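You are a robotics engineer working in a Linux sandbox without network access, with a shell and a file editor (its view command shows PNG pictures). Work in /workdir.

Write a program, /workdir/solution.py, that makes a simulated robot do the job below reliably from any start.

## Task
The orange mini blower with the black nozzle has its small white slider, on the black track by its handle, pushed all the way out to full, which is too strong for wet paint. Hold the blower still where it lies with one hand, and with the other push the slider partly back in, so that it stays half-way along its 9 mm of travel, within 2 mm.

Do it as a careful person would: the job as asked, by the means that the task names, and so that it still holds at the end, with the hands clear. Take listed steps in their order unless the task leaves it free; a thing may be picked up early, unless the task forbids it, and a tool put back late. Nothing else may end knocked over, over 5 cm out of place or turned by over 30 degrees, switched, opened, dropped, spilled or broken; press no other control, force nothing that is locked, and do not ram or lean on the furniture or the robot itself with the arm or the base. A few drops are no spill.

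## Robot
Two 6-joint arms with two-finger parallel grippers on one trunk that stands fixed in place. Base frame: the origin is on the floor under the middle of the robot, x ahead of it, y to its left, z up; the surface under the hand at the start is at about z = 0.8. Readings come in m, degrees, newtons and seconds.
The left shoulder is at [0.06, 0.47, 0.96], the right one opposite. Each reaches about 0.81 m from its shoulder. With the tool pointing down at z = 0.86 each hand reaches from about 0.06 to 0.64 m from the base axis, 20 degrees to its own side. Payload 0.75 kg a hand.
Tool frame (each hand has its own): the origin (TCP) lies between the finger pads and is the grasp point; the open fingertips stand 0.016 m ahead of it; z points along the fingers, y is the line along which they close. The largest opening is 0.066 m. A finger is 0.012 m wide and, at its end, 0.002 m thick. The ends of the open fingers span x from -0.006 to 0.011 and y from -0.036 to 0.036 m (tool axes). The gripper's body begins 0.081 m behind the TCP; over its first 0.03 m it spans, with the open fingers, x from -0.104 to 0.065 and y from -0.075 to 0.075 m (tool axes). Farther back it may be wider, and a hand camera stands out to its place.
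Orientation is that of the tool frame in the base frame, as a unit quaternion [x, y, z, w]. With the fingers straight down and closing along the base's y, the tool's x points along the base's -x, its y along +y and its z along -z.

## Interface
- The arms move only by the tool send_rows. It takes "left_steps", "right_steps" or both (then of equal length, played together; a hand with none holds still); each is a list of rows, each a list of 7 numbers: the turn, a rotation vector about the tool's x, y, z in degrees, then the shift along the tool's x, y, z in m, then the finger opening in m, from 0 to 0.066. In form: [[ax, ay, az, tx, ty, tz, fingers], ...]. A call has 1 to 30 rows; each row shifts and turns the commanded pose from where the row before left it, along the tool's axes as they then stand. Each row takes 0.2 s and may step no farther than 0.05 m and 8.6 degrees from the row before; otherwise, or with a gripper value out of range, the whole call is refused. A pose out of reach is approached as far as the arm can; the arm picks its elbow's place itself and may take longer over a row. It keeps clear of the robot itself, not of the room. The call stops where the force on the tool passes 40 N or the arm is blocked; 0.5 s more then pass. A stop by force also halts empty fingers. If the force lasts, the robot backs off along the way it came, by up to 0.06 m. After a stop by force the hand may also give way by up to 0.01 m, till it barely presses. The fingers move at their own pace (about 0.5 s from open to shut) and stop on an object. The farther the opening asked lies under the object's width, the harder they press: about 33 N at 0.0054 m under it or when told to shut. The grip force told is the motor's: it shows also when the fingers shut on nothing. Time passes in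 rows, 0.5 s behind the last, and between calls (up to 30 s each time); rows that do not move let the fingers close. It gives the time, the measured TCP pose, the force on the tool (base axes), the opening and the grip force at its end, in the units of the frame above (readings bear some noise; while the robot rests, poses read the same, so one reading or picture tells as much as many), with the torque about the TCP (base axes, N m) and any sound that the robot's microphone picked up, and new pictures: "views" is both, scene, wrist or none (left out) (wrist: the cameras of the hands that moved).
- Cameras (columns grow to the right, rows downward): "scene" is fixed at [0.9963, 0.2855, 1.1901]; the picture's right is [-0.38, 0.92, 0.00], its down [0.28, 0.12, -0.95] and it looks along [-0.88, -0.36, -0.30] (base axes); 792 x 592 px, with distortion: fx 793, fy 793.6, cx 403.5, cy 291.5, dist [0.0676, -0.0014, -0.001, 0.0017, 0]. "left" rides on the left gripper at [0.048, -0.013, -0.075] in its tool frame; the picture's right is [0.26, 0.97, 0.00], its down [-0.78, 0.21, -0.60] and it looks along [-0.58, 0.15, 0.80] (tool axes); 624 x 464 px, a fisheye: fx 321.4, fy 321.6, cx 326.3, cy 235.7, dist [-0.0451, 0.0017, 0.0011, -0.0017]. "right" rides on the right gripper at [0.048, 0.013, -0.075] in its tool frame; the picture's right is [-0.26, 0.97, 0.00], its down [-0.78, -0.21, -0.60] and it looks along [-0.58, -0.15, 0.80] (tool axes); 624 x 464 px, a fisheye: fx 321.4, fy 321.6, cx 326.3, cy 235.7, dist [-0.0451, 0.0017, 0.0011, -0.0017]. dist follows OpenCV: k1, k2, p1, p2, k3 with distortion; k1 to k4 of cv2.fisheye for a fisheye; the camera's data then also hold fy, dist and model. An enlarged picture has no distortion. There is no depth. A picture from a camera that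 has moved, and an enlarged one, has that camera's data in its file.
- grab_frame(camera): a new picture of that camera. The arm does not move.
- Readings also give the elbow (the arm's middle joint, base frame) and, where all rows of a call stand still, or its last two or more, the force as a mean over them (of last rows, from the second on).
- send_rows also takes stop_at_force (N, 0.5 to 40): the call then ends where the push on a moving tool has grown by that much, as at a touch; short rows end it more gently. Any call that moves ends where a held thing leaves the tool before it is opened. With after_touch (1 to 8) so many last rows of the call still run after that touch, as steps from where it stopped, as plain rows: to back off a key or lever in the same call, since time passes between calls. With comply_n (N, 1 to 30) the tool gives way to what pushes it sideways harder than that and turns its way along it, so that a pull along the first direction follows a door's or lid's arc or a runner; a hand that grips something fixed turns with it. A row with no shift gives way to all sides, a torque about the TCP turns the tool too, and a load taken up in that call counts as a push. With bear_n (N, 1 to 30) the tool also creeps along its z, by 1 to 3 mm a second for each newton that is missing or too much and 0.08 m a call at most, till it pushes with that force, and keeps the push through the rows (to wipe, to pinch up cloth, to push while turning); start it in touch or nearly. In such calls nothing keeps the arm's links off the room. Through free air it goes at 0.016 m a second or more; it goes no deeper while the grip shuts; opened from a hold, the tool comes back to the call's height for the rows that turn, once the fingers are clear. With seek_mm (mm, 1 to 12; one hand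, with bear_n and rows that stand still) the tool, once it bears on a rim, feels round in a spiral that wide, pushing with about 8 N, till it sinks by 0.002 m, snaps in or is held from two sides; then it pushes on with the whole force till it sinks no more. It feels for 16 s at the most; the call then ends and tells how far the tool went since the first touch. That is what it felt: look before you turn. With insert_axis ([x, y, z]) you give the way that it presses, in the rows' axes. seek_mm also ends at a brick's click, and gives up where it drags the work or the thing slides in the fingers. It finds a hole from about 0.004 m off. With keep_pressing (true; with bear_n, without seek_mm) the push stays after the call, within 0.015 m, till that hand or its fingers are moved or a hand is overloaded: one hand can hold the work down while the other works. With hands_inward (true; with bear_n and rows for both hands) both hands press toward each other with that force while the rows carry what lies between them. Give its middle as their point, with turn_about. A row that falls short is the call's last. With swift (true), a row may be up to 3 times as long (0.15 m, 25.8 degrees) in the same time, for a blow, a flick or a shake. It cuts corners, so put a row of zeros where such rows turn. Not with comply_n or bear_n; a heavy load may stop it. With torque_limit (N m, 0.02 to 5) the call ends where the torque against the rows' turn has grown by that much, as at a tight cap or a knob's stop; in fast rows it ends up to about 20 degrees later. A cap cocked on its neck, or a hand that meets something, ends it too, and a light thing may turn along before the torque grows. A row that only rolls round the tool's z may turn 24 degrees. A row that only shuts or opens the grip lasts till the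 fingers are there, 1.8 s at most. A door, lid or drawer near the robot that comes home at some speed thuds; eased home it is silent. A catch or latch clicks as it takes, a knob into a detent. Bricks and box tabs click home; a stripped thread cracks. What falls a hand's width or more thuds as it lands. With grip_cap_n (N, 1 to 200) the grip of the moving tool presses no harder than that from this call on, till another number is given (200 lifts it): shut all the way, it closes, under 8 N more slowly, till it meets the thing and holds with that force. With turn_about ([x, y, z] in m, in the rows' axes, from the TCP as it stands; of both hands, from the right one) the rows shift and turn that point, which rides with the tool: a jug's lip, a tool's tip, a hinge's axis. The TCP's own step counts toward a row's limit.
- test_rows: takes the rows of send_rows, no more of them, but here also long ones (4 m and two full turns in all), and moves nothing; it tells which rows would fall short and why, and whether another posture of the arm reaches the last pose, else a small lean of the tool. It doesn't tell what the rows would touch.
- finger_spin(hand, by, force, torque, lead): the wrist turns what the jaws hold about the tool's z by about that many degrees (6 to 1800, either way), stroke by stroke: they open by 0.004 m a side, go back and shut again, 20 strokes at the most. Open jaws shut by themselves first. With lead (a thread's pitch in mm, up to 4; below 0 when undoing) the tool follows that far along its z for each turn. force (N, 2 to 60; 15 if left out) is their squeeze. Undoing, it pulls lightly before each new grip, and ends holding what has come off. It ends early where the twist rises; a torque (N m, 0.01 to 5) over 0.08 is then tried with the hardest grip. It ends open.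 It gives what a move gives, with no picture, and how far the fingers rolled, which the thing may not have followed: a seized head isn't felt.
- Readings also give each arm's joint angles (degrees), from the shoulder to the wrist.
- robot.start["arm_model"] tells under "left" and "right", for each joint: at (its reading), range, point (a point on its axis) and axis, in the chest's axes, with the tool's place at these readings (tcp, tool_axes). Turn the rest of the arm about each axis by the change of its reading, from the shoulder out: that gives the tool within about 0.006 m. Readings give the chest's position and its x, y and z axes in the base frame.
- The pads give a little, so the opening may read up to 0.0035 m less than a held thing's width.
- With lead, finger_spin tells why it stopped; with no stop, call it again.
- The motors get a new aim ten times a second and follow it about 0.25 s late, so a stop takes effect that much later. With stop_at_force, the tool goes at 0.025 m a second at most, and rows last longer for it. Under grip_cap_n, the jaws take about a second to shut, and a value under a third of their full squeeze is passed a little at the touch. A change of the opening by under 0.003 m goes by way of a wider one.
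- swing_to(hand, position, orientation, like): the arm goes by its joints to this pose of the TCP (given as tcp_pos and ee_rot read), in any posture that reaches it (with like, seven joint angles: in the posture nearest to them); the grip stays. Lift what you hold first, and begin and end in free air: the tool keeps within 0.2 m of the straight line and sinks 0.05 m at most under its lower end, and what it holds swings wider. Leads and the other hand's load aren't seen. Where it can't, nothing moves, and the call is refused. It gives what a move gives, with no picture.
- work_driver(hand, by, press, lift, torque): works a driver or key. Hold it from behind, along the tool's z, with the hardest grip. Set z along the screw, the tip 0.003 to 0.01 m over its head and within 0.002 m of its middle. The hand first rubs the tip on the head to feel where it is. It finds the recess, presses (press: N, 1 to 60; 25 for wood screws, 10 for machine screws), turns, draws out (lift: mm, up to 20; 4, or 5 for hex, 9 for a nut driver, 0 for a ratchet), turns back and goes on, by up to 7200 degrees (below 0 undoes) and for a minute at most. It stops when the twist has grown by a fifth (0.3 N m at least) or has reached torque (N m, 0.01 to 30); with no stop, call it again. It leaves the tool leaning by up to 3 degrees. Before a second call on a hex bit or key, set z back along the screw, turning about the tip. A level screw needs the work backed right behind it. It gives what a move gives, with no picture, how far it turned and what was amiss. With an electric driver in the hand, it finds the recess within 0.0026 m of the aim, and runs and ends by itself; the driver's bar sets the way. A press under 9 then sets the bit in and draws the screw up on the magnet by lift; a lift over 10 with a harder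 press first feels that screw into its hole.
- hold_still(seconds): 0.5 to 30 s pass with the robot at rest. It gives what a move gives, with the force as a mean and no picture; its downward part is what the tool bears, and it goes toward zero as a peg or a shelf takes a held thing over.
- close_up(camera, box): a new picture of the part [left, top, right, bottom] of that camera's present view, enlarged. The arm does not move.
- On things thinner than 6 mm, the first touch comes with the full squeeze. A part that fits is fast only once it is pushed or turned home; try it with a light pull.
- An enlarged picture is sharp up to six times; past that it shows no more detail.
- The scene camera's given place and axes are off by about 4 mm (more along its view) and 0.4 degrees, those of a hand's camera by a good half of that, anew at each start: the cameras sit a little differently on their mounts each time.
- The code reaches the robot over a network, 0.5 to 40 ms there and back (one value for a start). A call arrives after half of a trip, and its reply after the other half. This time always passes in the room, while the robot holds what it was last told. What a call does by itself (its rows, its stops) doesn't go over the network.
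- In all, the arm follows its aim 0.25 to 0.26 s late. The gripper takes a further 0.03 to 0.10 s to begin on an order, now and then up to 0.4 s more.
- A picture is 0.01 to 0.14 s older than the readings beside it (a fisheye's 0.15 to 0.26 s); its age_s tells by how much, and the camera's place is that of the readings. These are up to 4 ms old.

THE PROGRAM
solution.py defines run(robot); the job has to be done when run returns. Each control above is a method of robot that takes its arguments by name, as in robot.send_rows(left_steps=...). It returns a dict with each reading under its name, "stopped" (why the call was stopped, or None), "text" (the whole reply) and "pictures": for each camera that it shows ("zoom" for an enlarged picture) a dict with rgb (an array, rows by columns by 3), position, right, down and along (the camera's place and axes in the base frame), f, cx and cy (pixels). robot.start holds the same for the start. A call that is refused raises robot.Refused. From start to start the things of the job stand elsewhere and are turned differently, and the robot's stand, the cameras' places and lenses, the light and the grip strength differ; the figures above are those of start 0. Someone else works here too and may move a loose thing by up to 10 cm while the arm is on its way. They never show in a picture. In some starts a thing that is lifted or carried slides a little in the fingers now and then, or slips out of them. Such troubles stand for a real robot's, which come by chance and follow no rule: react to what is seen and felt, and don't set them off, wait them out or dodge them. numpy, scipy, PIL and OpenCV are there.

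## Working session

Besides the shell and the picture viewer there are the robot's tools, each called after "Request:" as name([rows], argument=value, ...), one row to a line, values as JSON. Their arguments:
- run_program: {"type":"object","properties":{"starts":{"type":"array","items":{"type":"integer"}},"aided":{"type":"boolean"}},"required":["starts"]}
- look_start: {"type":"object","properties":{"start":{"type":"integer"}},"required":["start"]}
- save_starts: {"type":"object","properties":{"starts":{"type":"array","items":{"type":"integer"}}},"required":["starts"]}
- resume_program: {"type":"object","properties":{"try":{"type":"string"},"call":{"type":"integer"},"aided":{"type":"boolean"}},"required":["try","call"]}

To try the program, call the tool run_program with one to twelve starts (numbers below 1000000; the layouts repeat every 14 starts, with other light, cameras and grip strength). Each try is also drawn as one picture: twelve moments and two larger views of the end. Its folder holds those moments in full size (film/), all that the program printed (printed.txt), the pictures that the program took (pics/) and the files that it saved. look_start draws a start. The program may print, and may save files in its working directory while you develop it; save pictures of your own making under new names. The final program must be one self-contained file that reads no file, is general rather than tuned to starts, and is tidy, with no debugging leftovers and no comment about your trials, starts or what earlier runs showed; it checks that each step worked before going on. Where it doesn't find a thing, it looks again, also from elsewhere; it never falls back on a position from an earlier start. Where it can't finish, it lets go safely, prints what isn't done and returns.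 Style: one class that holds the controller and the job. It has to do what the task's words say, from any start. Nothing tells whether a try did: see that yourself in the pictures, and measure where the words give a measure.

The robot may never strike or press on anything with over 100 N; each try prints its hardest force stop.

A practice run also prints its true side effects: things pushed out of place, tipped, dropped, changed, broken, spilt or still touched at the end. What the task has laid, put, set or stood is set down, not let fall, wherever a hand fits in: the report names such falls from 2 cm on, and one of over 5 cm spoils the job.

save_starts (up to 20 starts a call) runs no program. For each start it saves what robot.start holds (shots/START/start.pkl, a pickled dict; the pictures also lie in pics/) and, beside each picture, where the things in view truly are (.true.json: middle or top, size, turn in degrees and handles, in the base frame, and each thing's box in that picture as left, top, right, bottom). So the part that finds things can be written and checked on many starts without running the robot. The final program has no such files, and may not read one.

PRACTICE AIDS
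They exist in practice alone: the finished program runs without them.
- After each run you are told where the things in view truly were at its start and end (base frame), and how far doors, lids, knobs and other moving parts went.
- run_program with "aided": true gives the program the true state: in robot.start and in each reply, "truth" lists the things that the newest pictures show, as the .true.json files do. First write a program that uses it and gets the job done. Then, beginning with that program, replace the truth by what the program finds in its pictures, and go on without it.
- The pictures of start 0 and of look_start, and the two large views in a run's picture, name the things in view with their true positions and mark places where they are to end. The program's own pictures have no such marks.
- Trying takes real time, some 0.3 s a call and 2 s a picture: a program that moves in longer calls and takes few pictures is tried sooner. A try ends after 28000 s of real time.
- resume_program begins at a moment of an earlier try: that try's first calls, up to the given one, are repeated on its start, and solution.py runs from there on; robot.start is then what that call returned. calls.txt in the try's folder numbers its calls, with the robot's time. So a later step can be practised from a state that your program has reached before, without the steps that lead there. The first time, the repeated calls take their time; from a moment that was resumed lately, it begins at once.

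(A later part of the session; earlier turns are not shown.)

Request:
run_program(starts=[14,7,1,4,6,13], aided=true)

```text
start 14: the program ran to its end; ended at 252 s after 335 calls; force stops 0; side effects: none; picture: runs/003_start14/film.png
truly, at the start (base frame, m): mini blower middle [0.472, 0.013, 0.824], turned 79.0 degrees; blower switch middle [0.456, 0.075, 0.843], slid to 0.009 (shut 0.0, open 0.009); blower cord middle [0.513, 0.242, 0.808]; wet coaster middle [0.595, 0.255, 0.863], turned 110.0 degrees; yoghurt pot middle [0.595, 0.255, 0.83], turned 30.0 degrees; wet coaster middle [0.585, 0.385, 0.863], turned 70.0 degrees; yoghurt pot middle [0.585, 0.385, 0.83], turned 30.0 degrees; yoghurt pot middle [0.557, -0.278, 0.83], turned 170.0 degrees; oval painting middle [0.622, -0.268, 0.863], turned -105.0 degrees; yoghurt pot middle [0.656, -0.166, 0.83], turned -70.0 degrees; mouth tube middle [0.621, 0.071, 0.811], turned -86.0 degrees; blower plug middle [0.532, 0.59, 0.845], turned -90.0 degrees
truly, at the end (base frame, m): mini blower middle [0.472, 0.013, 0.824], turned 79.0 degrees; blower switch middle [0.456, 0.075, 0.843], slid to 0.009 (shut 0.0, open 0.009); mouth tube middle [0.621, 0.071, 0.811], turned -86.0 degrees; blower cord middle [0.513, 0.242, 0.808]; wet coaster middle [0.595, 0.255, 0.863], turned 110.0 degrees; yoghurt pot middle [0.595, 0.255, 0.83], turned 30.0 degrees; yoghurt pot middle [0.656, -0.166, 0.83], turned -70.0 degrees; blow pipe middle [0.81, 0.068, 0.81], turned -86.0 degrees; yoghurt pot middle [0.557, -0.278, 0.83], turned 170.0 degrees; oval painting middle [0.622, -0.268, 0.863], turned -105.0 degrees; wet coaster middle [0.585, 0.385, 0.863], turned 70.0 degrees; yoghurt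 pot middle [0.585, 0.385, 0.83], turned 30.0 degrees; spare paint cup middle [0.556, -0.539, 0.824], turned -90.0 degrees
truly, parts that move: blower switch slides from 0 (shut) to 9 (open) mm: 9 at the start, 9 to 9 on the way, 9 at the end
right [ 0.28 -0.28  1.05] [0.2794, -0.2767, 1.0483] [-0.3 -0.1 -0. ] [9.1, 9.6, 3.7] None
left [0.464 0.044 0.915] [0.4619, 0.0465, 0.9166] [-0.4  0.2  0.1] [-13.9, 16.9, -1.6] None
left [0.464 0.044 0.915] [0.4626, 0.0458, 0.9166] [-0.3  0.2  0.1] [-15.2, 15.6, -1.9] None
left [0.464 0.044 0.915] [0.4627, 0.0456, 0.9167] [-0.3  0.2  0.1] [-13.5, 16.1, 0.2] None
left [0.464 0.044 0.915] [0.4644, 0.0452, 0.917] [-0.3  0.3 -0.1] [-1.1, 0.1, 3.2] None
left [0.464 0.044 0.915] [0.4645, 0.0451, 0.9168] [-0.3  0.3  0.1] [-0.3, 0.6, 3.1] None
left [0.464 0.044 0.915] [0.4645, 0.0451, 0.9167] [-0.3  0.3  0.1] [-0.7, 0.9, 2.4] None
left [0.464 0.044 0.915] [0.4641, 0.0446, 0.9155] [ 0.3  0.2 -0.3] [-8.1, 9.2, -2.2] None
left [0.464 0.044 0.915] [0.464, 0.0445, 0.9155] [ 0.3  0.2 -0. ] [-8.5, 8.8, -1.3] None
left [0.464 0.044 0.915] [0.4641, 0.0445, 0.9156] [ 0.3  0.2 -0. ] [-7.7, 8.1, -0.8] None
left [0.464 0.044 0.915] [0.4642, 0.045, 0.9151] [-0.5 -0.1  0.3] [-3.9, 4.1, 0.2] None
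left [0.464 0.044 0.915] [0.4639, 0.0448, 0.9153] [-0.3 -0.4  0.4] [-15.0, 14.7, -2.9] None
left [0.464 0.044 0.915] [0.464, 0.0447, 0.9155] [-0.3 -0.4  0.3] [-14.2, 14.1, -2.7] None
left [0.464 0.044 0.915] [0.4641, 0.0447, 0.9156] [-0.3 -0.3  0.1] [-12.4, 13.0, -2.2] None
left [0.464 0.044 0.915] [0.4655, 0.0445, 0.9177] [ 0.  -0.3 -0.1] [-2.5, 5.2, 1.2] None
0.06 0.06 247.0
left [0.464 0.044 0.915] [0.4655, 0.0445, 0.9175] [-0.1 -0.4 -0.1] [-3.4, 4.2, 1.0] None
0.059 0.0588 248.3
left [0.464 0.044 0.915] [0.4654, 0.0445, 0.9174] [-0.1 -0.4 -0.1] [-2.9, 4.6, 0.8] None
0.058 0.0588 249.0
left [0.464 0.044 0.915] [0.465, 0.0451, 0.916] [-0.2 -0.5 -0.1] [-7.4, 8.5, -1.0] None
0.0575 0.0576 250.2
left [0.464 0.044 0.915] [0.465, 0.045, 0.916] [-0.2 -0.5 -0.1] [-6.5, 7.8, 0.0] None
0.057 0.0576 251.0
left [0.464 0.044 0.915] [0.4659, 0.0445, 0.9162] [ 0.2 -0.5 -0.3] [3.4, -3.7, 3.5] None
0.053 0.0528 251.7
left [0.464 0.044 0.915] [0.4658, 0.0445, 0.916] [ 0.2 -0.5 -0.3] [3.7, -2.6, 4.3] None
0.0525 0.0528 252.4

start 7: the program ran to its end; ended at 245 s after 335 calls; force stops 0; side effects: none; picture: runs/003_start7/film.png
truly, at the start (base frame, m): mini blower middle [0.441, -0.1, 0.824], turned 154.0 degrees; blower switch middle [0.377, -0.1, 0.843], slid to 0.009 (shut 0.0, open 0.009); yoghurt pot middle [0.557, -0.327, 0.83], turned 170.0 degrees; oval painting middle [0.622, -0.318, 0.863], turned -105.0 degrees; blower cord middle [0.473, 0.207, 0.807]; yoghurt pot middle [0.656, -0.216, 0.83], turned -70.0 degrees; wet coaster middle [0.595, 0.205, 0.863], turned 110.0 degrees; spare paint cup middle [0.557, -0.589, 0.824], turned -90.0 degrees; yoghurt pot middle [0.595, 0.205, 0.83], turned 30.0 degrees; cup of white paint middle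 [0.628, -0.586, 0.824], turned -50.0 degrees; mouth tube middle [0.621, 0.022, 0.811], turned -86.0 degrees; wet coaster middle [0.585, 0.335, 0.863], turned 70.0 degrees
truly, at the end (base frame, m): mini blower middle [0.44, -0.1, 0.824], turned 154.0 degrees; blower switch middle [0.376, -0.099, 0.843], slid to 0.009 (shut 0.0, open 0.009); mouth tube middle [0.621, 0.022, 0.811], turned -86.0 degrees; yoghurt pot middle [0.557, -0.327, 0.83], turned 170.0 degrees; yoghurt pot middle [0.656, -0.216, 0.83], turned -70.0 degrees; oval painting middle [0.622, -0.318, 0.863], turned -105.0 degrees; blower cord middle [0.473, 0.207, 0.807]; wet coaster middle [0.595, 0.205, 0.863], turned 110.0 degrees; wet coaster middle [0.585, 0.335, 0.863], turned 70.0 degrees; yoghurt pot middle [0.595, 0.205, 0.83], turned 30.0 degrees; yoghurt pot middle [0.585, 0.335, 0.83], turned 30.0 degrees; blow pipe middle [0.81, 0.018, 0.81], turned -86.0 degrees; blower plug middle [0.532, 0.54, 0.845], turned -90.0 degrees
truly, parts that move: blower switch slides from 0 (shut) to 9 (open) mm: 9 at the start, 9 to 9 on the way, 9 at the end
left [0.28 0.28 1.05] [0.2815, 0.2784, 1.0487] [0.  0.7 0. ] [9.5, -7.9, 5.5] None
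right [ 0.409 -0.1    0.915] [0.4082, -0.1044, 0.9181] [ 0.6 -0.1  0.2] [-8.9, -10.5, 0.5] None
right [ 0.409 -0.1    0.915] [0.4084, -0.1037, 0.9179] [ 0.6 -0.1  0.2] [-8.9, -12.5, 0.8] None
right [ 0.409 -0.1    0.915] [0.4085, -0.1035, 0.918] [ 0.6 -0.1  0.2] [-9.1, -10.1, 1.4] None
right [ 0.409 -0.1    0.915] [0.4094, -0.1016, 0.9181] [0.5 0.1 0.4] [-2.0, -2.5, 3.0] None
right [ 0.409 -0.1    0.915] [0.4094, -0.1015, 0.918] [0.4 0.  0.3] [-1.4, -3.2, 2.9] None
right [ 0.409 -0.1    0.915] [0.4094, -0.1015, 0.9179] [0.4 0.  0.3] [-1.9, -3.9, 2.3] None
right [ 0.409 -0.1    0.915] [0.4088, -0.1004, 0.9177] [0.1 0.2 0.1] [-2.4, -2.7, 2.3] None
right [ 0.409 -0.1    0.915] [0.4089, -0.1004, 0.9176] [ 0.1  0.2 -0. ] [-2.1, -3.3, 3.4] None
right [ 0.409 -0.1    0.915] [0.4089, -0.1004, 0.9175] [ 0.1  0.2 -0. ] [-2.3, -2.9, 2.4] None
right [ 0.409 -0.1    0.915] [0.4095, -0.1002, 0.9174] [ 0.3 -0.4 -0.4] [-0.8, -1.6, 2.6] None
right [ 0.409 -0.1    0.915] [0.4094, -0.0999, 0.917] [-0.3 -0.3 -0.1] [0.5, 0.9, 1.8] None
right [ 0.409 -0.1    0.915] [0.4094, -0.0999, 0.917] [-0.3 -0.3 -0.1] [-1.3, -1.0, 0.8] None
right [ 0.409 -0.1    0.915] [0.4094, -0.1, 0.9169] [-0.3 -0.3 -0.1] [-1.1, -1.9, 0.7] None
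right [ 0.409 -0.1    0.915] [0.4102, -0.1005, 0.9161] [-0.  -0.4  0. ] [-2.5, -2.6, 0.4] None
0.06 0.0601 239.6
right [ 0.409 -0.1    0.915] [0.4089, -0.1016, 0.9135] [ 0.2 -0.5 -0. ] [-1.9, -2.2, 0.3] None
0.059 0.059 240.8
right [ 0.409 -0.1    0.915] [0.409, -0.1016, 0.9135] [ 0.2 -0.5 -0. ] [-0.9, -1.3, 0.9] None
0.058 0.0579 242.1
right [ 0.409 -0.1    0.915] [0.409, -0.1015, 0.9135] [ 0.2 -0.5 -0. ] [-2.0, -1.7, 0.8] None
0.0575 0.0579 242.8
right [ 0.409 -0.1    0.915] [0.409, -0.1015, 0.9135] [ 0.2 -0.5 -0. ] [-0.6, -1.8, 0.7] None
0.057 0.0579 243.5
right [ 0.409 -0.1    0.915] [0.409, -0.1014, 0.9136] [ 0.2 -0.5 -0. ] [-0.9, -2.4, 0.9] None
0.053 0.0528 244.2
right [ 0.409 -0.1    0.915] [0.409, -0.1014, 0.9136] [ 0.2 -0.5 -0. ] [-1.0, -2.6, 1.0] None
0.0525 0.0528 244.9

start 1: the program ran to its end; ended at 24 s after 28 calls; force stops 0; side effects: none; picture: runs/003_start1/film.png
truly, at the start (base frame, m): mini blower middle [0.434, -0.034, 0.824], turned 109.0 degrees; blower switch middle [0.389, 0.012, 0.843], slid to 0.009 (shut 0.0, open 0.009); blower cord middle [0.496, 0.197, 0.806]; wet coaster middle [0.595, 0.205, 0.863], turned 110.0 degrees; yoghurt pot middle [0.595, 0.205, 0.83], turned 30.0 degrees; wet coaster middle [0.585, 0.335, 0.863], turned 70.0 degrees; yoghurt pot middle [0.585, 0.335, 0.83], turned 30.0 degrees; mouth tube middle [0.621, 0.021, 0.811], turned -86.0 degrees; yoghurt pot middle [0.557, -0.328, 0.83], turned 170.0 degrees
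truly, at the end (base frame, m): mini blower middle [0.434, -0.034, 0.824], turned 109.0 degrees; blower switch middle [0.389, 0.012, 0.843], slid to 0.009 (shut 0.0, open 0.009); mouth tube middle [0.621, 0.021, 0.811], turned -86.0 degrees; blower cord middle [0.496, 0.197, 0.806]; wet coaster middle [0.595, 0.205, 0.863], turned 110.0 degrees; yoghurt pot middle [0.595, 0.205, 0.83], turned 30.0 degrees; yoghurt pot middle [0.656, -0.216, 0.83], turned -70.0 degrees; yoghurt pot middle [0.557, -0.328, 0.83], turned 170.0 degrees; wet coaster middle [0.585, 0.335, 0.863], turned 70.0 degrees; oval painting middle [0.622, -0.318, 0.863], turned -105.0 degrees; yoghurt pot middle [0.585, 0.335, 0.83], turned 30.0 degrees; blow pipe middle [0.81, 0.018, 0.81], turned -86.0 degrees; blower plug middle [0.532, 0.54, 0.845], turned -90.0 degrees
truly, parts that move: blower switch slides from 0 (shut) to 9 (open) mm: 9 at the start, 9 to 9 on the way, 9 at the end
left [0.28 0.28 1.05] [0.2792, 0.2777, 1.0489] [-0.2  0.6  0. ] [9.8, -9.8, 5.2] None
right [ 0.4115 -0.011   0.915 ] [0.4101, -0.0141, 0.9179] [ 0.2  0.5 -0.2] [-12.9, -15.8, -1.1] None
right [ 0.4115 -0.011   0.915 ] [0.4106, -0.0134, 0.9175] [ 0.1  0.5 -0.2] [-13.2, -15.9, -1.6] None
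right [ 0.4115 -0.011   0.915 ] [0.4108, -0.0133, 0.9177] [ 0.1  0.5 -0.2] [-12.7, -15.8, -1.2] None
right [ 0.4115 -0.011   0.915 ] [0.4117, -0.0122, 0.9176] [-0.2  0.   0.3] [-7.9, -10.1, -0.3] None
right [ 0.4115 -0.011   0.915 ] [0.4116, -0.0119, 0.9176] [-0.2  0.   0. ] [-9.1, -11.7, -1.0] None
right [ 0.4115 -0.011   0.915 ] [0.4116, -0.0118, 0.9177] [-0.2  0.   0. ] [-7.1, -10.8, -0.9] None
right [ 0.4115 -0.011   0.915 ] [0.4118, -0.011, 0.9177] [ 0.1 -0.2  0.1] [-4.4, -5.6, 1.2] None
right [ 0.4115 -0.011   0.915 ] [0.4121, -0.0111, 0.9176] [ 0.1 -0.   0. ] [-3.8, -5.4, 0.7] None
right [ 0.4115 -0.011   0.915 ] [0.4121, -0.0111, 0.9176] [ 0.1 -0.   0. ] [-4.1, -6.3, 0.9] None
right [ 0.4115 -0.011   0.915 ] [0.4113, -0.0117, 0.9165] [ 0.   0.1 -0.1] [-10.7, -12.6, -2.3] None
right [ 0.4115 -0.011   0.915 ] [0.4113, -0.0106, 0.9171] [ 0.   0.1 -0.4] [2.9, 4.3, 3.3] None
right [ 0.4115 -0.011   0.915 ] [0.4113, -0.0107, 0.9169] [ 0.   0.1 -0.3] [3.0, 3.8, 2.9] None
right [ 0.4115 -0.011   0.915 ] [0.4113, -0.0108, 0.9168] [ 0.   0.1 -0.3] [1.2, 2.8, 3.6] None

start 4: the program ran to its end; ended at 26 s after 28 calls; force stops 0; side effects: none; picture: runs/003_start4/film.png
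truly, at the start (base frame, m): mini blower middle [0.406, -0.127, 0.824], turned -21.0 degrees; blower switch middle [0.47, -0.122, 0.843], slid to 0.009 (shut 0.0, open 0.009); blower cord middle [0.498, 0.068, 0.807]; yoghurt pot middle [0.557, -0.428, 0.83], turned 170.0 degrees; oval painting middle [0.622, -0.418, 0.863], turned -105.0 degrees; wet coaster middle [0.595, 0.105, 0.863], turned 110.0 degrees; yoghurt pot middle [0.595, 0.105, 0.83], turned 30.0 degrees; yoghurt pot middle [0.656, -0.316, 0.83], turned -70.0 degrees; wet coaster middle [0.585, 0.235, 0.863], turned 70.0 degrees; yoghurt pot middle [0.585, 0.235, 0.83], turned 30.0 degrees; mouth tube middle [0.621, -0.079, 0.811], turned -86.0 degrees; spare paint cup middle [0.556, -0.689, 0.824], turned -90.0 degrees; yoghurt pot middle [0.822, -0.517, 0.83], turned 53.0 degrees
truly, at the end (base frame, m): mini blower middle [0.406, -0.127, 0.824], turned -21.0 degrees; blower switch middle [0.47, -0.122, 0.843], slid to 0.009 (shut 0.0, open 0.009); mouth tube middle [0.621, -0.079, 0.811], turned -86.0 degrees; blower cord middle [0.498, 0.068, 0.807]; wet coaster middle [0.595, 0.105, 0.863], turned 110.0 degrees; yoghurt pot middle [0.595, 0.105, 0.83], turned 30.0 degrees; yoghurt pot middle [0.656, -0.316, 0.83], turned -70.0 degrees; yoghurt pot middle [0.557, -0.428, 0.83], turned 170.0 degrees; wet coaster middle [0.585, 0.235, 0.863], turned 70.0 degrees; oval painting middle [0.622, -0.418, 0.863], turned -105.0 degrees; blow pipe middle [0.81, -0.082, 0.81], turned -86.0 degrees; yoghurt pot middle [0.585, 0.235, 0.83], turned 30.0 degrees; spinner plug middle [0.625, 0.44, 0.845], turned -90.0 degrees
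truly, parts that move: blower switch slides from 0 (shut) to 9 (open) mm: 9 at the start, 9 to 9 on the way, 9 at the end
left [0.28 0.28 1.05] [0.2822, 0.2789, 1.049] [ 0.5 -0.   0. ] [9.4, -8.8, 3.1] None
right [ 0.438  -0.1245  0.915 ] [0.4378, -0.1295, 0.9154] [ 0.7  0.1 -0.2] [-11.2, -11.1, -0.3] None
right [ 0.438  -0.1245  0.915 ] [0.4379, -0.1288, 0.9155] [ 0.7 -0.  -0.2] [-9.2, -10.8, -0.6] None
right [ 0.438  -0.1245  0.915 ] [0.438, -0.1286, 0.9156] [ 0.7 -0.  -0.2] [-8.3, -9.7, 0.2] None
right [ 0.438  -0.1245  0.915 ] [0.4391, -0.1264, 0.9167] [0.7 0.3 0.2] [-3.0, -5.4, 1.2] None
right [ 0.438  -0.1245  0.915 ] [0.439, -0.1263, 0.9167] [0.8 0.2 0.1] [-4.1, -4.2, -0.3] None
right [ 0.438  -0.1245  0.915 ] [0.439, -0.1262, 0.9167] [0.8 0.2 0.1] [-4.0, -3.7, 0.9] None
right [ 0.438  -0.1245  0.915 ] [0.4386, -0.125, 0.9164] [ 0.1  0.4 -0. ] [-1.2, -0.2, 2.6] None
right [ 0.438  -0.1245  0.915 ] [0.4386, -0.125, 0.9163] [ 0.1  0.4 -0.2] [-0.9, -1.0, 1.3] None
right [ 0.438  -0.1245  0.915 ] [0.4385, -0.125, 0.9162] [ 0.1  0.4 -0.2] [-2.5, -1.2, 2.7] None
right [ 0.438  -0.1245  0.915 ] [0.4392, -0.1256, 0.9163] [ 0.3 -0.7 -0.5] [1.5, 0.5, 3.4] None
right [ 0.438  -0.1245  0.915 ] [0.4381, -0.1256, 0.9157] [ 0.1 -0.5 -0.5] [-6.0, -4.4, -0.1] None
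right [ 0.438  -0.1245  0.915 ] [0.4382, -0.1255, 0.9157] [-0.1 -0.5 -0.1] [-5.7, -5.9, -0.4] None
right [ 0.438  -0.1245  0.915 ] [0.4383, -0.1255, 0.9158] [-0.1 -0.5 -0.1] [-6.0, -5.7, -0.2] None

start 6: the program ran to its end; ended at 26 s after 28 calls; force stops 0; side effects: none; picture: runs/003_start6/film.png
truly, at the start (base frame, m): mini blower middle [0.384, -0.076, 0.824], turned -94.0 degrees; blower switch middle [0.407, -0.136, 0.843], slid to 0.009 (shut 0.0, open 0.009); blower cord middle [0.498, 0.066, 0.807]; wet coaster middle [0.645, 0.105, 0.863], turned 110.0 degrees; yoghurt pot middle [0.645, 0.105, 0.83], turned 30.0 degrees; mouth tube middle [0.671, -0.079, 0.811], turned -86.0 degrees; wet coaster middle [0.635, 0.235, 0.863], turned 70.0 degrees; yoghurt pot middle [0.635, 0.235, 0.83], turned 30.0 degrees; yoghurt pot middle [0.607, -0.428, 0.83], turned 170.0 degrees
truly, at the end (base frame, m): mini blower middle [0.384, -0.076, 0.824], turned -94.0 degrees; blower switch middle [0.407, -0.136, 0.843], slid to 0.009 (shut 0.0, open 0.009); blower cord middle [0.498, 0.066, 0.807]; mouth tube middle [0.671, -0.079, 0.811], turned -86.0 degrees; wet coaster middle [0.645, 0.105, 0.863], turned 110.0 degrees; yoghurt pot middle [0.645, 0.105, 0.83], turned 30.0 degrees; yoghurt pot middle [0.706, -0.316, 0.83], turned -70.0 degrees; blower plug middle [0.582, 0.44, 0.845], turned -90.0 degrees; yoghurt pot middle [0.607, -0.428, 0.83], turned 170.0 degrees; wet coaster middle [0.635, 0.235, 0.863], turned 70.0 degrees; yoghurt pot middle [0.635, 0.235, 0.83], turned 30.0 degrees; oval painting middle [0.672, -0.418, 0.863], turned -105.0 degrees; blow pipe middle [0.86, -0.082, 0.81], turned -86.0 degrees
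truly, parts that move: blower switch slides from 0 (shut) to 9 (open) mm: 9 at the start, 9 to 9 on the way, 9 at the end
left [0.28 0.28 1.05] [0.281, 0.2776, 1.0489] [0.3 0.3 0. ] [10.2, -9.5, 3.6] None
right [ 0.3955 -0.106   0.915 ] [0.3932, -0.1099, 0.916] [0.5 0.2 0.1] [-8.9, -12.3, -0.1] None
right [ 0.3955 -0.106   0.915 ] [0.3937, -0.1094, 0.9158] [0.5 0.1 0.1] [-8.6, -10.6, -0.3] None
right [ 0.3955 -0.106   0.915 ] [0.3939, -0.1091, 0.916] [ 0.5 -0.   0.1] [-8.8, -9.4, 1.0] None
right [ 0.3955 -0.106   0.915 ] [0.3954, -0.107, 0.916] [0.2 0.1 0.4] [-5.2, -5.2, 1.3] None
right [ 0.3955 -0.106   0.915 ] [0.3956, -0.1067, 0.9161] [0.2 0.  0.2] [-0.8, -2.1, 2.6] None
right [ 0.3955 -0.106   0.915 ] [0.3956, -0.1067, 0.916] [0.2 0.  0.2] [-1.3, -0.5, 2.3] None
right [ 0.3955 -0.106   0.915 ] [0.3961, -0.1068, 0.9163] [-0.   0.3  0.2] [-6.7, -8.3, 0.1] None
right [ 0.3955 -0.106   0.915 ] [0.3962, -0.1067, 0.9163] [0.  0.3 0.1] [-7.5, -8.4, -0.5] None
right [ 0.3955 -0.106   0.915 ] [0.3962, -0.1066, 0.9164] [0.  0.3 0.1] [-6.7, -7.8, 0.0] None
right [ 0.3955 -0.106   0.915 ] [0.3955, -0.1061, 0.9161] [ 0.1  0.  -0.1] [-1.5, -2.3, 2.7] None
right [ 0.3955 -0.106   0.915 ] [0.3959, -0.1056, 0.9163] [-0.  -0.  -0.3] [4.2, 4.8, 4.4] None
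right [ 0.3955 -0.106   0.915 ] [0.3958, -0.1057, 0.9161] [-0.  -0.  -0.2] [3.3, 4.2, 4.5] None
right [ 0.3955 -0.106   0.915 ] [0.3958, -0.1058, 0.916] [-0.  -0.  -0.2] [3.9, 3.5, 3.3] None

start 13: the program ran to its end; ended at 27 s after 28 calls; force stops 0; side effects: none; picture: runs/003_start13/film.png
truly, at the start (base frame, m): mini blower middle [0.377, -0.136, 0.824], turned -156.0 degrees; blower switch middle [0.335, -0.184, 0.843], slid to 0.009 (shut 0.0, open 0.009); blower cord middle [0.45, 0.066, 0.807]; yoghurt pot middle [0.557, -0.428, 0.83], turned 170.0 degrees; wet coaster middle [0.595, 0.105, 0.863], turned 110.0 degrees; yoghurt pot middle [0.595, 0.105, 0.83], turned 30.0 degrees; oval painting middle [0.622, -0.418, 0.863], turned -105.0 degrees; mouth tube middle [0.621, -0.079, 0.811], turned -86.0 degrees; wet coaster middle [0.585, 0.235, 0.863], turned 70.0 degrees; yoghurt pot middle [0.585, 0.235, 0.83], turned 30.0 degrees; yoghurt pot middle [0.656, -0.316, 0.83], turned -70.0 degrees
truly, at the end (base frame, m): mini blower middle [0.377, -0.136, 0.824], turned -156.0 degrees; blower switch middle [0.335, -0.185, 0.843], slid to 0.009 (shut 0.0, open 0.009); blower cord middle [0.45, 0.066, 0.807]; mouth tube middle [0.621, -0.079, 0.811], turned -86.0 degrees; yoghurt pot middle [0.557, -0.428, 0.83], turned 170.0 degrees; yoghurt pot middle [0.656, -0.316, 0.83], turned -70.0 degrees; blower plug middle [0.532, 0.44, 0.845], turned -90.0 degrees; wet coaster middle [0.585, 0.235, 0.863], turned 70.0 degrees; wet coaster middle [0.595, 0.105, 0.863], turned 110.0 degrees; yoghurt pot middle [0.595, 0.105, 0.83], turned 30.0 degrees; oval painting middle [0.622, -0.418, 0.863], turned -105.0 degrees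; yoghurt pot middle [0.585, 0.235, 0.83], turned 30.0 degrees; spinner plug middle [0.625, 0.44, 0.845], turned -90.0 degrees; blow pipe middle [0.81, -0.082, 0.81], turned -86.0 degrees
truly, parts that move: blower switch slides from 0 (shut) to 9 (open) mm: 9 at the start, 9 to 9 on the way, 9 at the end
left [0.28 0.28 1.05] [0.2813, 0.2784, 1.049] [0.3 0.3 0. ] [10.5, -10.5, 4.6] None
right [ 0.356 -0.16   0.915] [0.3572, -0.1639, 0.9169] [0.3 0.  0.1] [-4.2, -6.6, 1.9] None
right [ 0.356 -0.16   0.915] [0.3576, -0.1626, 0.9172] [ 0.2 -0.3  0. ] [-3.7, -5.7, 3.7] None
right [ 0.356 -0.16   0.915] [0.3576, -0.1626, 0.9171] [ 0.2 -0.3  0. ] [-2.4, -4.9, 4.0] None
right [ 0.356 -0.16   0.915] [0.3569, -0.1615, 0.916] [ 0.6  0.2 -0.1] [-4.7, -3.9, 2.6] None
right [ 0.356 -0.16   0.915] [0.3569, -0.1614, 0.916] [ 0.4  0.1 -0.2] [-4.0, -2.9, 2.7] None
right [ 0.356 -0.16   0.915] [0.3569, -0.1614, 0.916] [ 0.4  0.1 -0.2] [-5.0, -3.3, 2.3] None
right [ 0.356 -0.16   0.915] [0.357, -0.1608, 0.916] [0.1 0.5 0.1] [-2.9, -2.9, 1.2] None
right [ 0.356 -0.16   0.915] [0.3567, -0.1605, 0.9159] [ 0.1  0.3 -0.1] [-2.2, -1.8, 2.6] None
right [ 0.356 -0.16   0.915] [0.3567, -0.1606, 0.9159] [ 0.1  0.3 -0.1] [-3.2, -2.0, 2.3] None
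right [ 0.356 -0.16   0.915] [0.3562, -0.1608, 0.9154] [ 0.1 -0.  -0.4] [-2.9, -1.8, 2.6] None
right [ 0.356 -0.16   0.915] [0.3566, -0.1611, 0.9153] [ 0.  -0.2 -0.2] [2.0, 1.6, 3.8] None
right [ 0.356 -0.16   0.915] [0.3566, -0.1612, 0.9151] [-0.  -0.3 -0.1] [1.4, 2.0, 3.8] None
right [ 0.356 -0.16   0.915] [0.3565, -0.1612, 0.915] [-0.  -0.3 -0.1] [1.8, 1.6, 3.6] None
```

```bash
cd /workdir; python3 -c "import matplotlib; print(matplotlib.__version__)"; cat > fine.py <<'E'
import pickle,numpy as np,cv2
ims=[]
for s in(14,7):
    L=[r for t,r in pickle.load(open(f'runs/003_start{s}/log.pkl','rb')) if t=='fine']
    h=L[0]['cmd'][0]
    c=np.array([r['cmd'][1] for r in L]);m=np.array([r[h+'_tcp_pos'] for r in L])
    im=np.full((480,1550,3),255,np.uint8)
    for k in range(-4,18): cv2.line(im,(0,380-k*20),(1550,380-k*20),(225,225,225) if k else (0,0,0))
    for k,col in enumerate([(0,0,255),(0,160,0),(255,0,0)]):
        for a,th in((c,1),(m,2)):
            cv2.polylines(im,[np.c_[np.arange(len(c))*5+20,380-(a[:,k]-c[0,k])*20000].astype(np.int32)],False,col,th)
    ims.append(im)
cv2.imwrite('v/a.png',np.vstack(ims))
L=pickle.load(open(f'runs/003_start6/log.pkl','rb'))+pickle.load(open(f'runs/003_start13/log.pkl','rb'))
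Z=[cv2.resize(r['pictures']['zoom']['rgb'],(528,392))[...,::-1] for t,r in L if t.startswith('sf')]
Z=[(255*(z/255)**.6).astype(np.uint8) for z in Z]
cv2.imwrite('v/b.png',np.vstack([np.hstack(Z[i:i+3]) for i in range(0,12,3)]))
E
python3 fine.py
```

```text
Traceback (most recent call last):
  File "<string>", line 1, in <module>
    import matplotlib; print(matplotlib.__version__)
    ^^^^^^^^^^^^^^^^^
ModuleNotFoundError: No module named 'matplotlib'
```

View /workdir/v/a.png

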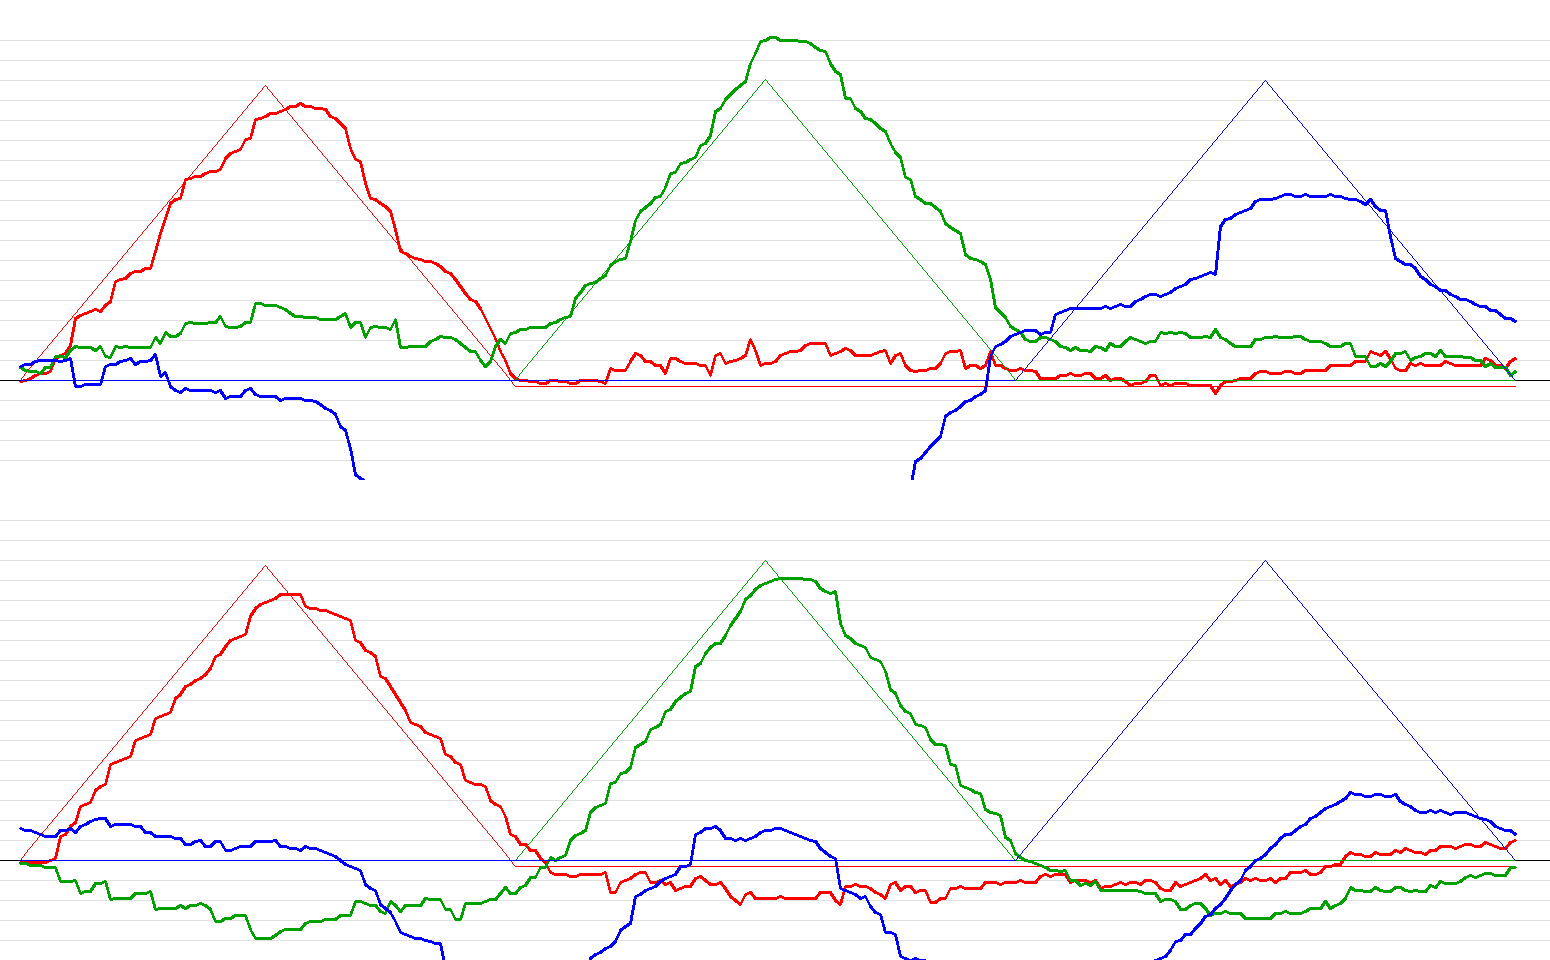

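View /workdir/v/b.png

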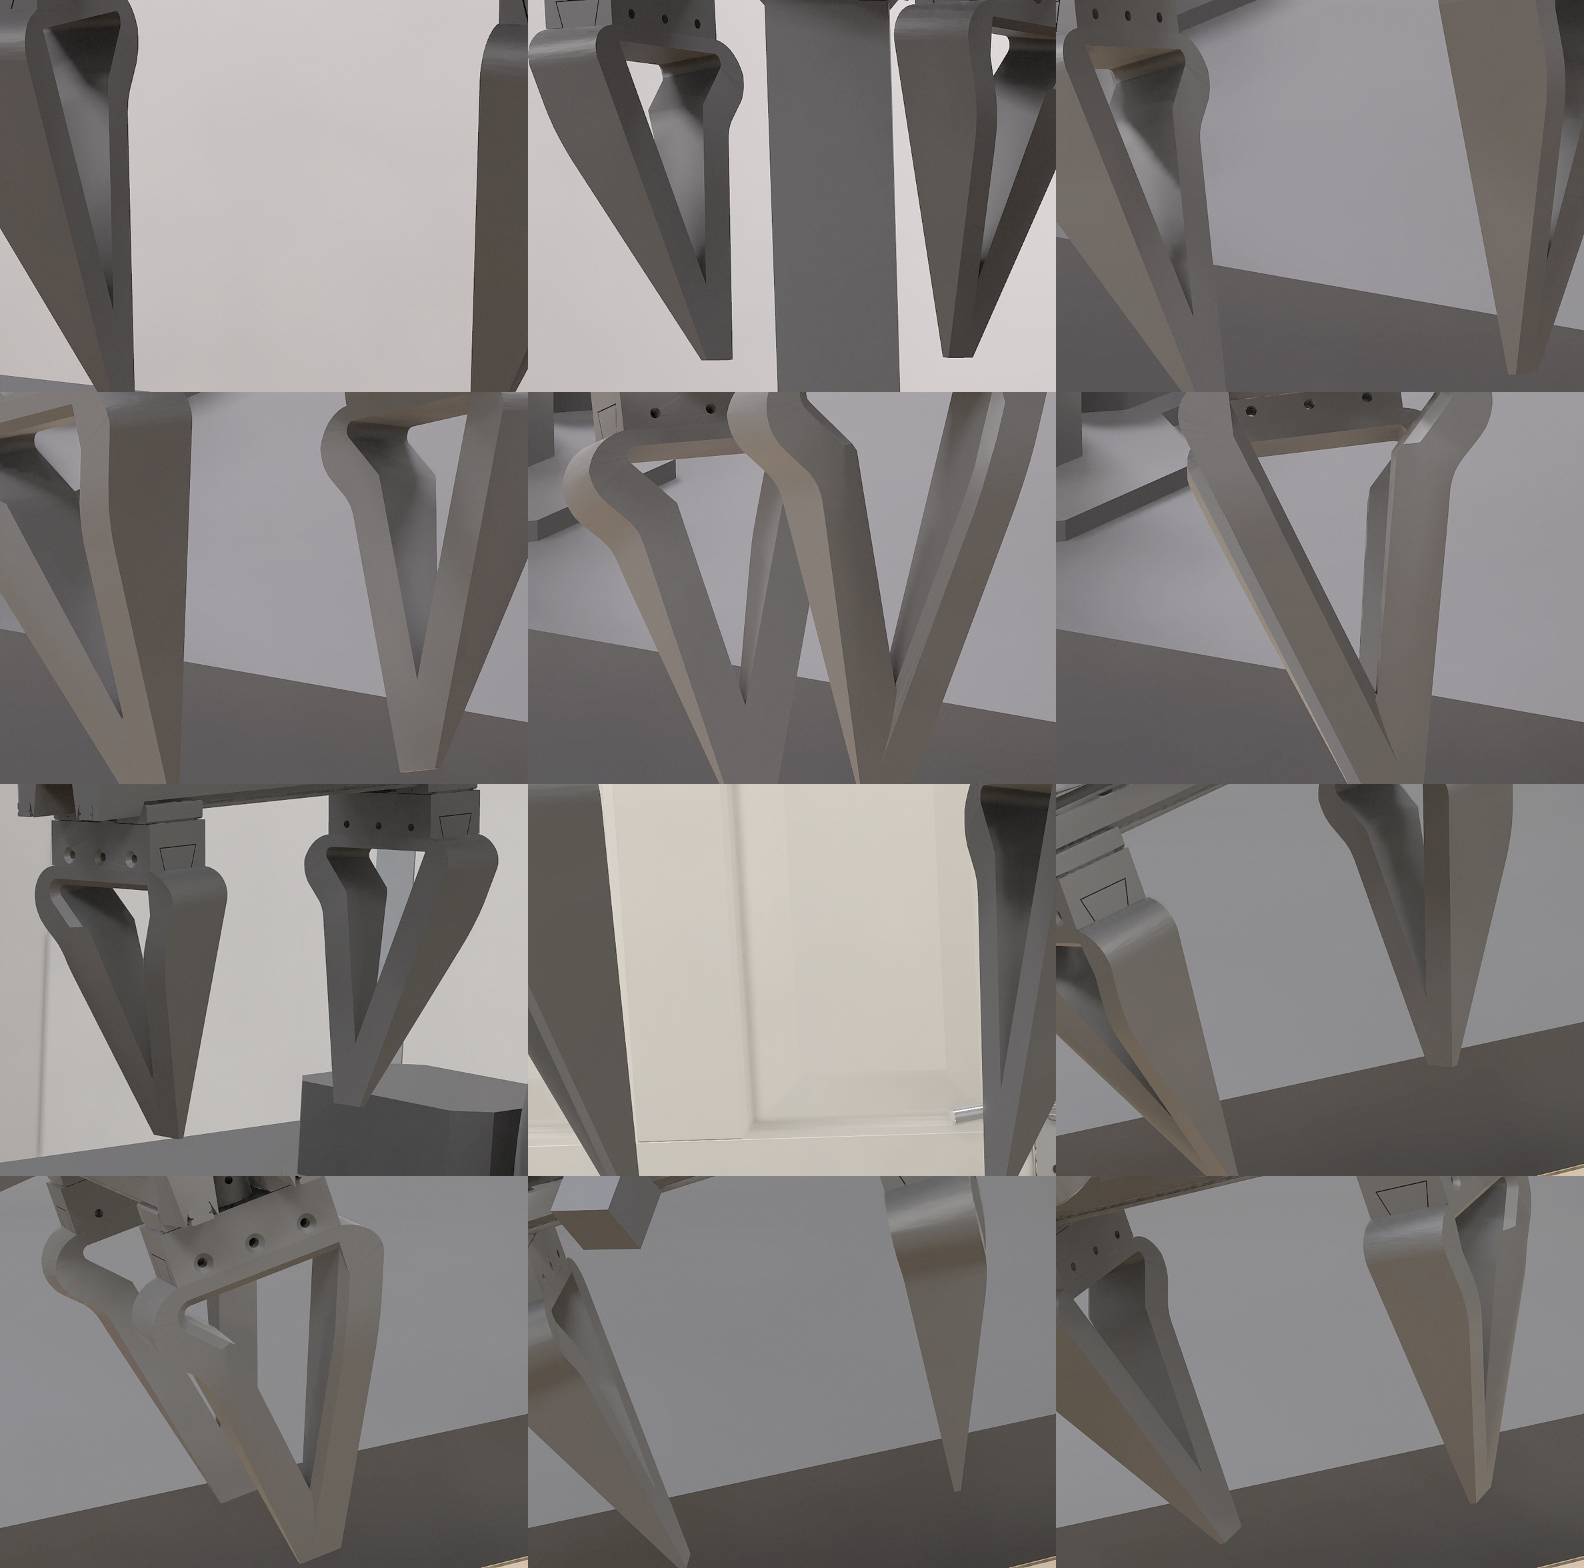

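```bash
cd /workdir; cat > kin.py <<'E'
import numpy as np
from scipy.spatial.transform import Rotation as Rot
class Kin:
    def __init__(s,start,h):
        m=start['arm_model'][h];k=[0,1,3,4,5,6];C=np.array(start['chest position'])
        s.at=np.radians(m['at'])[k];s.pt=np.array(m['point'])[k]+C;s.ax=np.array(m['axis'])[k];s.ax/=np.linalg.norm(s.ax,axis=1)[:,None]
        s.tcp=np.array(m['tcp'])+C;s.R=Rot.from_matrix(np.array(m['tool_axes']).T).as_matrix()
    def fk(s,q):
        R=np.eye(3);t=np.zeros(3);A=[];P=[]
        for i in range(6):
            A.append(R@s.ax[i]);P.append(R@s.pt[i]+t)
            r=Rot.from_rotvec(s.ax[i]*(q[i]-s.at[i])).as_matrix()
            t=t+R@(s.pt[i]-r@s.pt[i]);R=R@r
        p=R@s.tcp+t;A=np.array(A);P=np.array(P)
        return p,R@s.R,np.vstack([np.cross(A,p-P).T,A.T])
    def ik(s,p,R,q):
        for i in range(8):
            a,b,J=s.fk(q);q=q+np.linalg.solve(J,np.r_[p-a,Rot.from_matrix(R@b.T).as_rotvec()])
        return q
E
cat > fine.py <<'E'
import pickle,numpy as np,cv2
from kin import *
ims=[]
for s in(14,7):
    A=pickle.load(open(f'runs/003_start{s}/log.pkl','rb'))
    L=[r for t,r in A if t=='fine']
    h=L[0]['cmd'][0];K=Kin(A[0][1],h)
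    qr=np.radians([r[h+'_joint angles'] for r in L])[:,[0,1,3,4,5,6]]
    print(np.degrees(qr[0]),K.fk(qr[0])[0],L[0][h+'_tcp_pos'])
    qc=np.array([K.ik(r['cmd'][1],Rot.from_quat(r['cmd'][2]).as_matrix(),q) for r,q in zip(L,qr)])
    qm=np.array([K.ik(np.array(r[h+'_tcp_pos']),Rot.from_quat(r[h+'_ee_rot']).as_matrix(),q) for r,q in zip(L,qr)])
    col=[]
    for j in range(6):
        im=np.full((220,780,3),255,np.uint8);mid=qc[:,j].mean();sc=min(100,100/np.degrees(np.abs(qc[:,j]-mid).max()))
        for k in range(-20,20): cv2.line(im,(0,int(110-k*sc*.5)),(780,int(110-k*sc*.5)),(230,230,230) if k else (0,0,0))
        for a,c in((qc[:,j]-mid,(0,0,0)),(qm[:,j]-mid,(0,0,255)),(qc[:,j]-qm[:,j],(255,0,0))):
            cv2.polylines(im,[np.c_[np.arange(len(a))*2.5+20,110-np.degrees(a)*sc].astype(np.int32)],False,c,1)
        e=np.degrees(qc[:,j]-qm[:,j]);cv2.putText(im,f'{j} {e.min():.2f} {e.max():.2f}',(5,15),0,.5,(0,0,0));col.append(im)
    ims.append(np.vstack(col))
cv2.imwrite('v/a.png',np.hstack(ims))
E
python3 fine.py
```

```text
[ 46.6  36.4  65.7  -0.3  58.2 106.5] [0.46377955 0.04453952 0.9152191 ] [0.4642, 0.0446, 0.9157]
[ 46.8  20.9  91.6  -0.5  47.3 106.9] [ 0.40926318 -0.10003471  0.91675942] [0.4092, -0.1002, 0.9166]
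```

View /workdir/v/a.png

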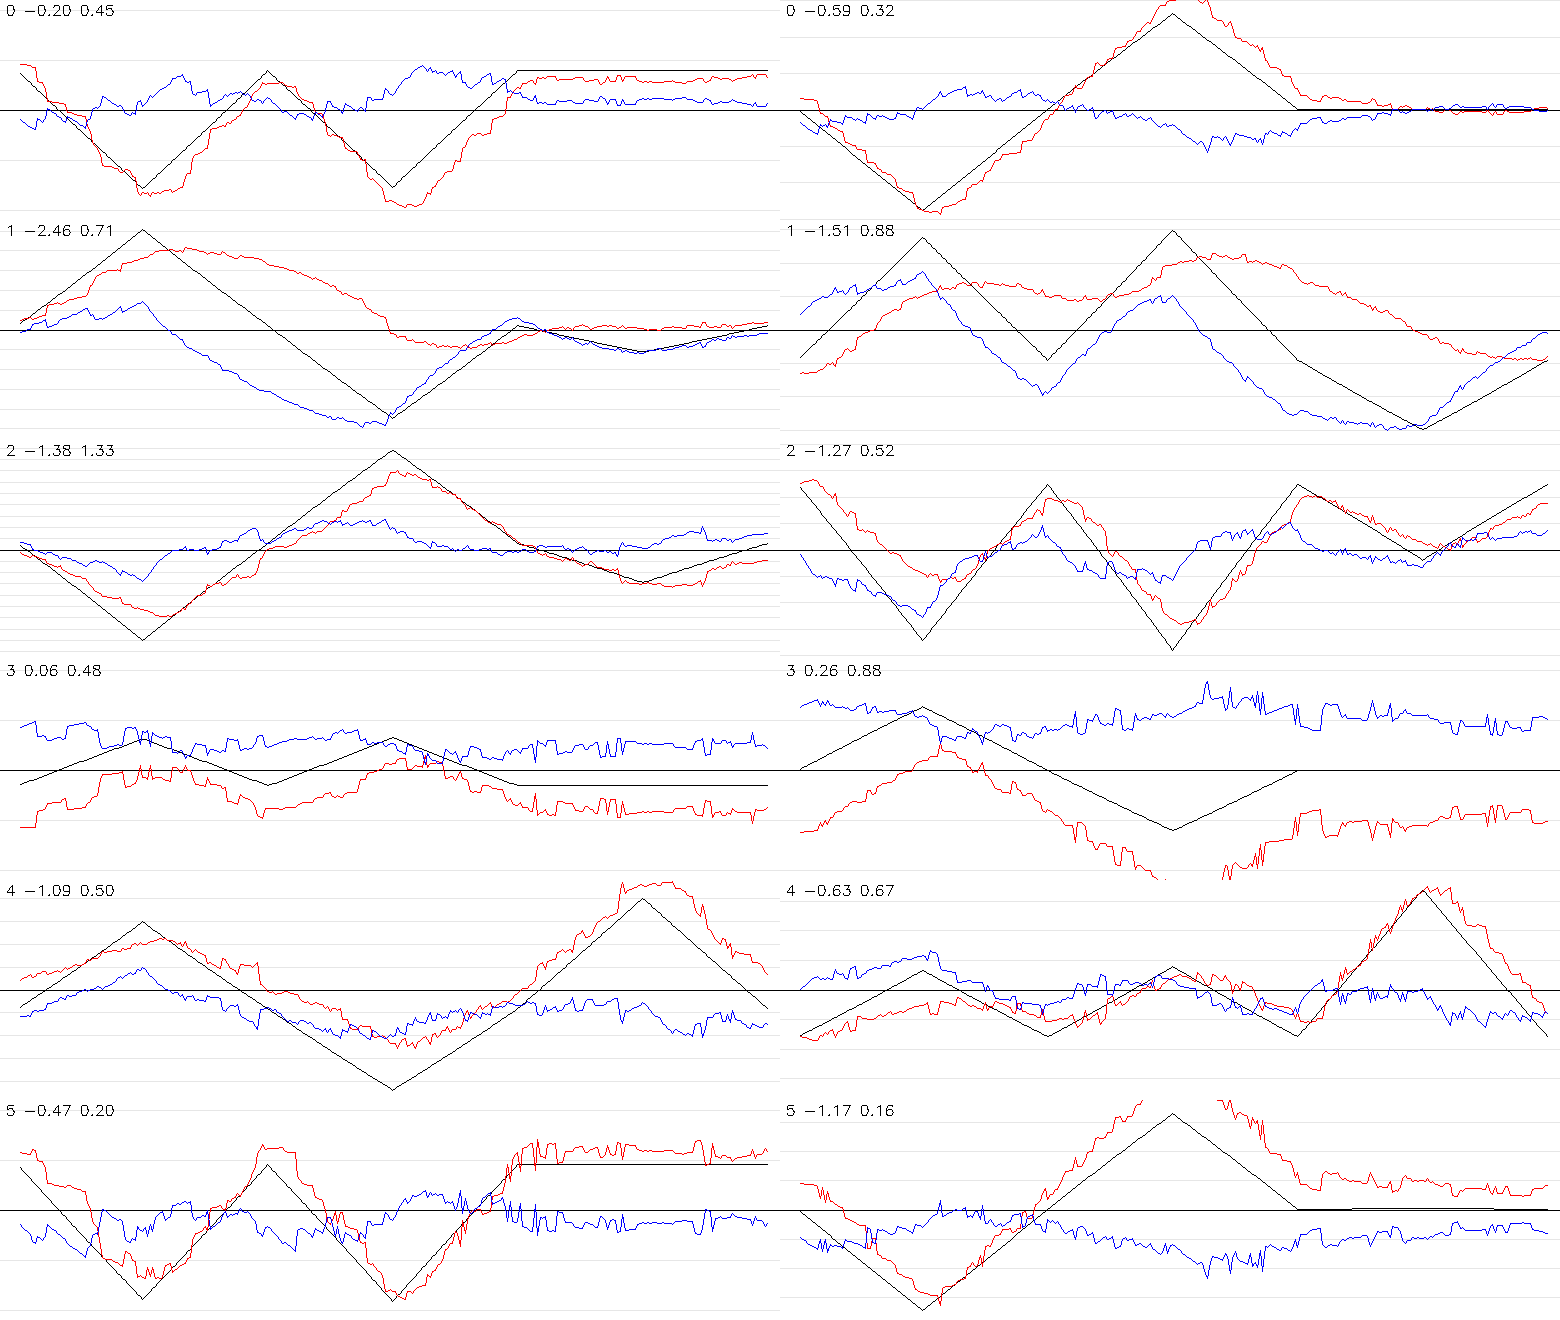

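```bash
cd /workdir; cat > vis.py <<'E'
import numpy as np, cv2
from scipy.spatial import ConvexHull
from scipy.spatial.transform import Rotation as Rot
def pose(R=None,t=(0,0,0)):
    T=np.eye(4);T[:3,3]=t
    if R is not None: T[:3,:3]=R
    return T
def turn(v): return Rot.from_rotvec(v).as_matrix()
def place(T,P): return np.asarray(P)@T[:3,:3].T+T[:3,3]
inv=np.linalg.inv
def camera_pose(p): return pose(np.array([p['right'],p['down'],p['along']]).T,p['position'])
def project(p,P):
    P=np.atleast_2d(P);k=p.get('dist')
    if k is not None and p.get('model')=='fisheye':
        r=np.hypot(P[:,0],P[:,1])+1e-12;t=np.arctan2(r,P[:,2])
        xy=P[:,:2]*(t*np.polyval([*k[3::-1],1],t*t)/r)[:,None]
    else:
        xy=P[:,:2]/np.maximum(P[:,2:],1e-3)
        if k is not None:
            r2=(xy**2).sum(1,keepdims=True);x,y=xy[:,:1],xy[:,1:]
            xy=xy*(1+k[0]*r2+k[1]*r2**2)+np.hstack([2*k[2]*x*y+k[3]*(r2+2*x*x),k[2]*(r2+2*y*y)+2*k[3]*x*y])
    return xy*[p['f'],p.get('fy',p['f'])]+[p['cx'],p['cy']]
E
cat > t1.py <<'E'
from vis import *
import pickle
out=[]
for s,z in((7,.024),(4,.024),(1,.024),(7,.047)):
    A=pickle.load(open(f'runs/003_start{s}/log.pkl','rb'))
    b=[o for o in A[0][1]['truth'] if o['name']=='mini blower'][0]
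    T=pose(turn([0,0,np.radians(b['yaw'])]),[*b['centre'][:2],.8])
    p=[r for t,r in A if t=='sb'][0]['pictures']['zoom']
    X,Y=np.meshgrid(np.arange(-.11,.11,.0003),np.arange(.06,-.06,-.0003))
    uv=project(p,place(inv(camera_pose(p))@T,np.c_[X.ravel(),Y.ravel(),X.ravel()*0+z])).reshape(*X.shape,2).astype(np.float32)
    im=cv2.remap(p['rgb'],uv[...,0],uv[...,1],1)[...,::-1].copy()
    for x in range(-10,11):
        for y in range(-5,6): cv2.circle(im,(int((x*.01+.11)/.0003),int((.06-y*.01)/.0003)),2 if x%5==0 and y%5==0 else 1,(255,255,0),-1)
    out.append(im)
A=pickle.load(open(f'runs/003_start7/log.pkl','rb'))
W=[cv2.resize(r['pictures']['zoom']['rgb'][...,::-1],(out[0].shape[1],)*2) for t,r in A if t[:2]=='wb']
cv2.imwrite('v/a.png',np.vstack([np.hstack(out[:2]),np.hstack(out[2:]),np.hstack([W[1],W[2]])]))
E
python3 t1.py
```

```text
(no output)
```

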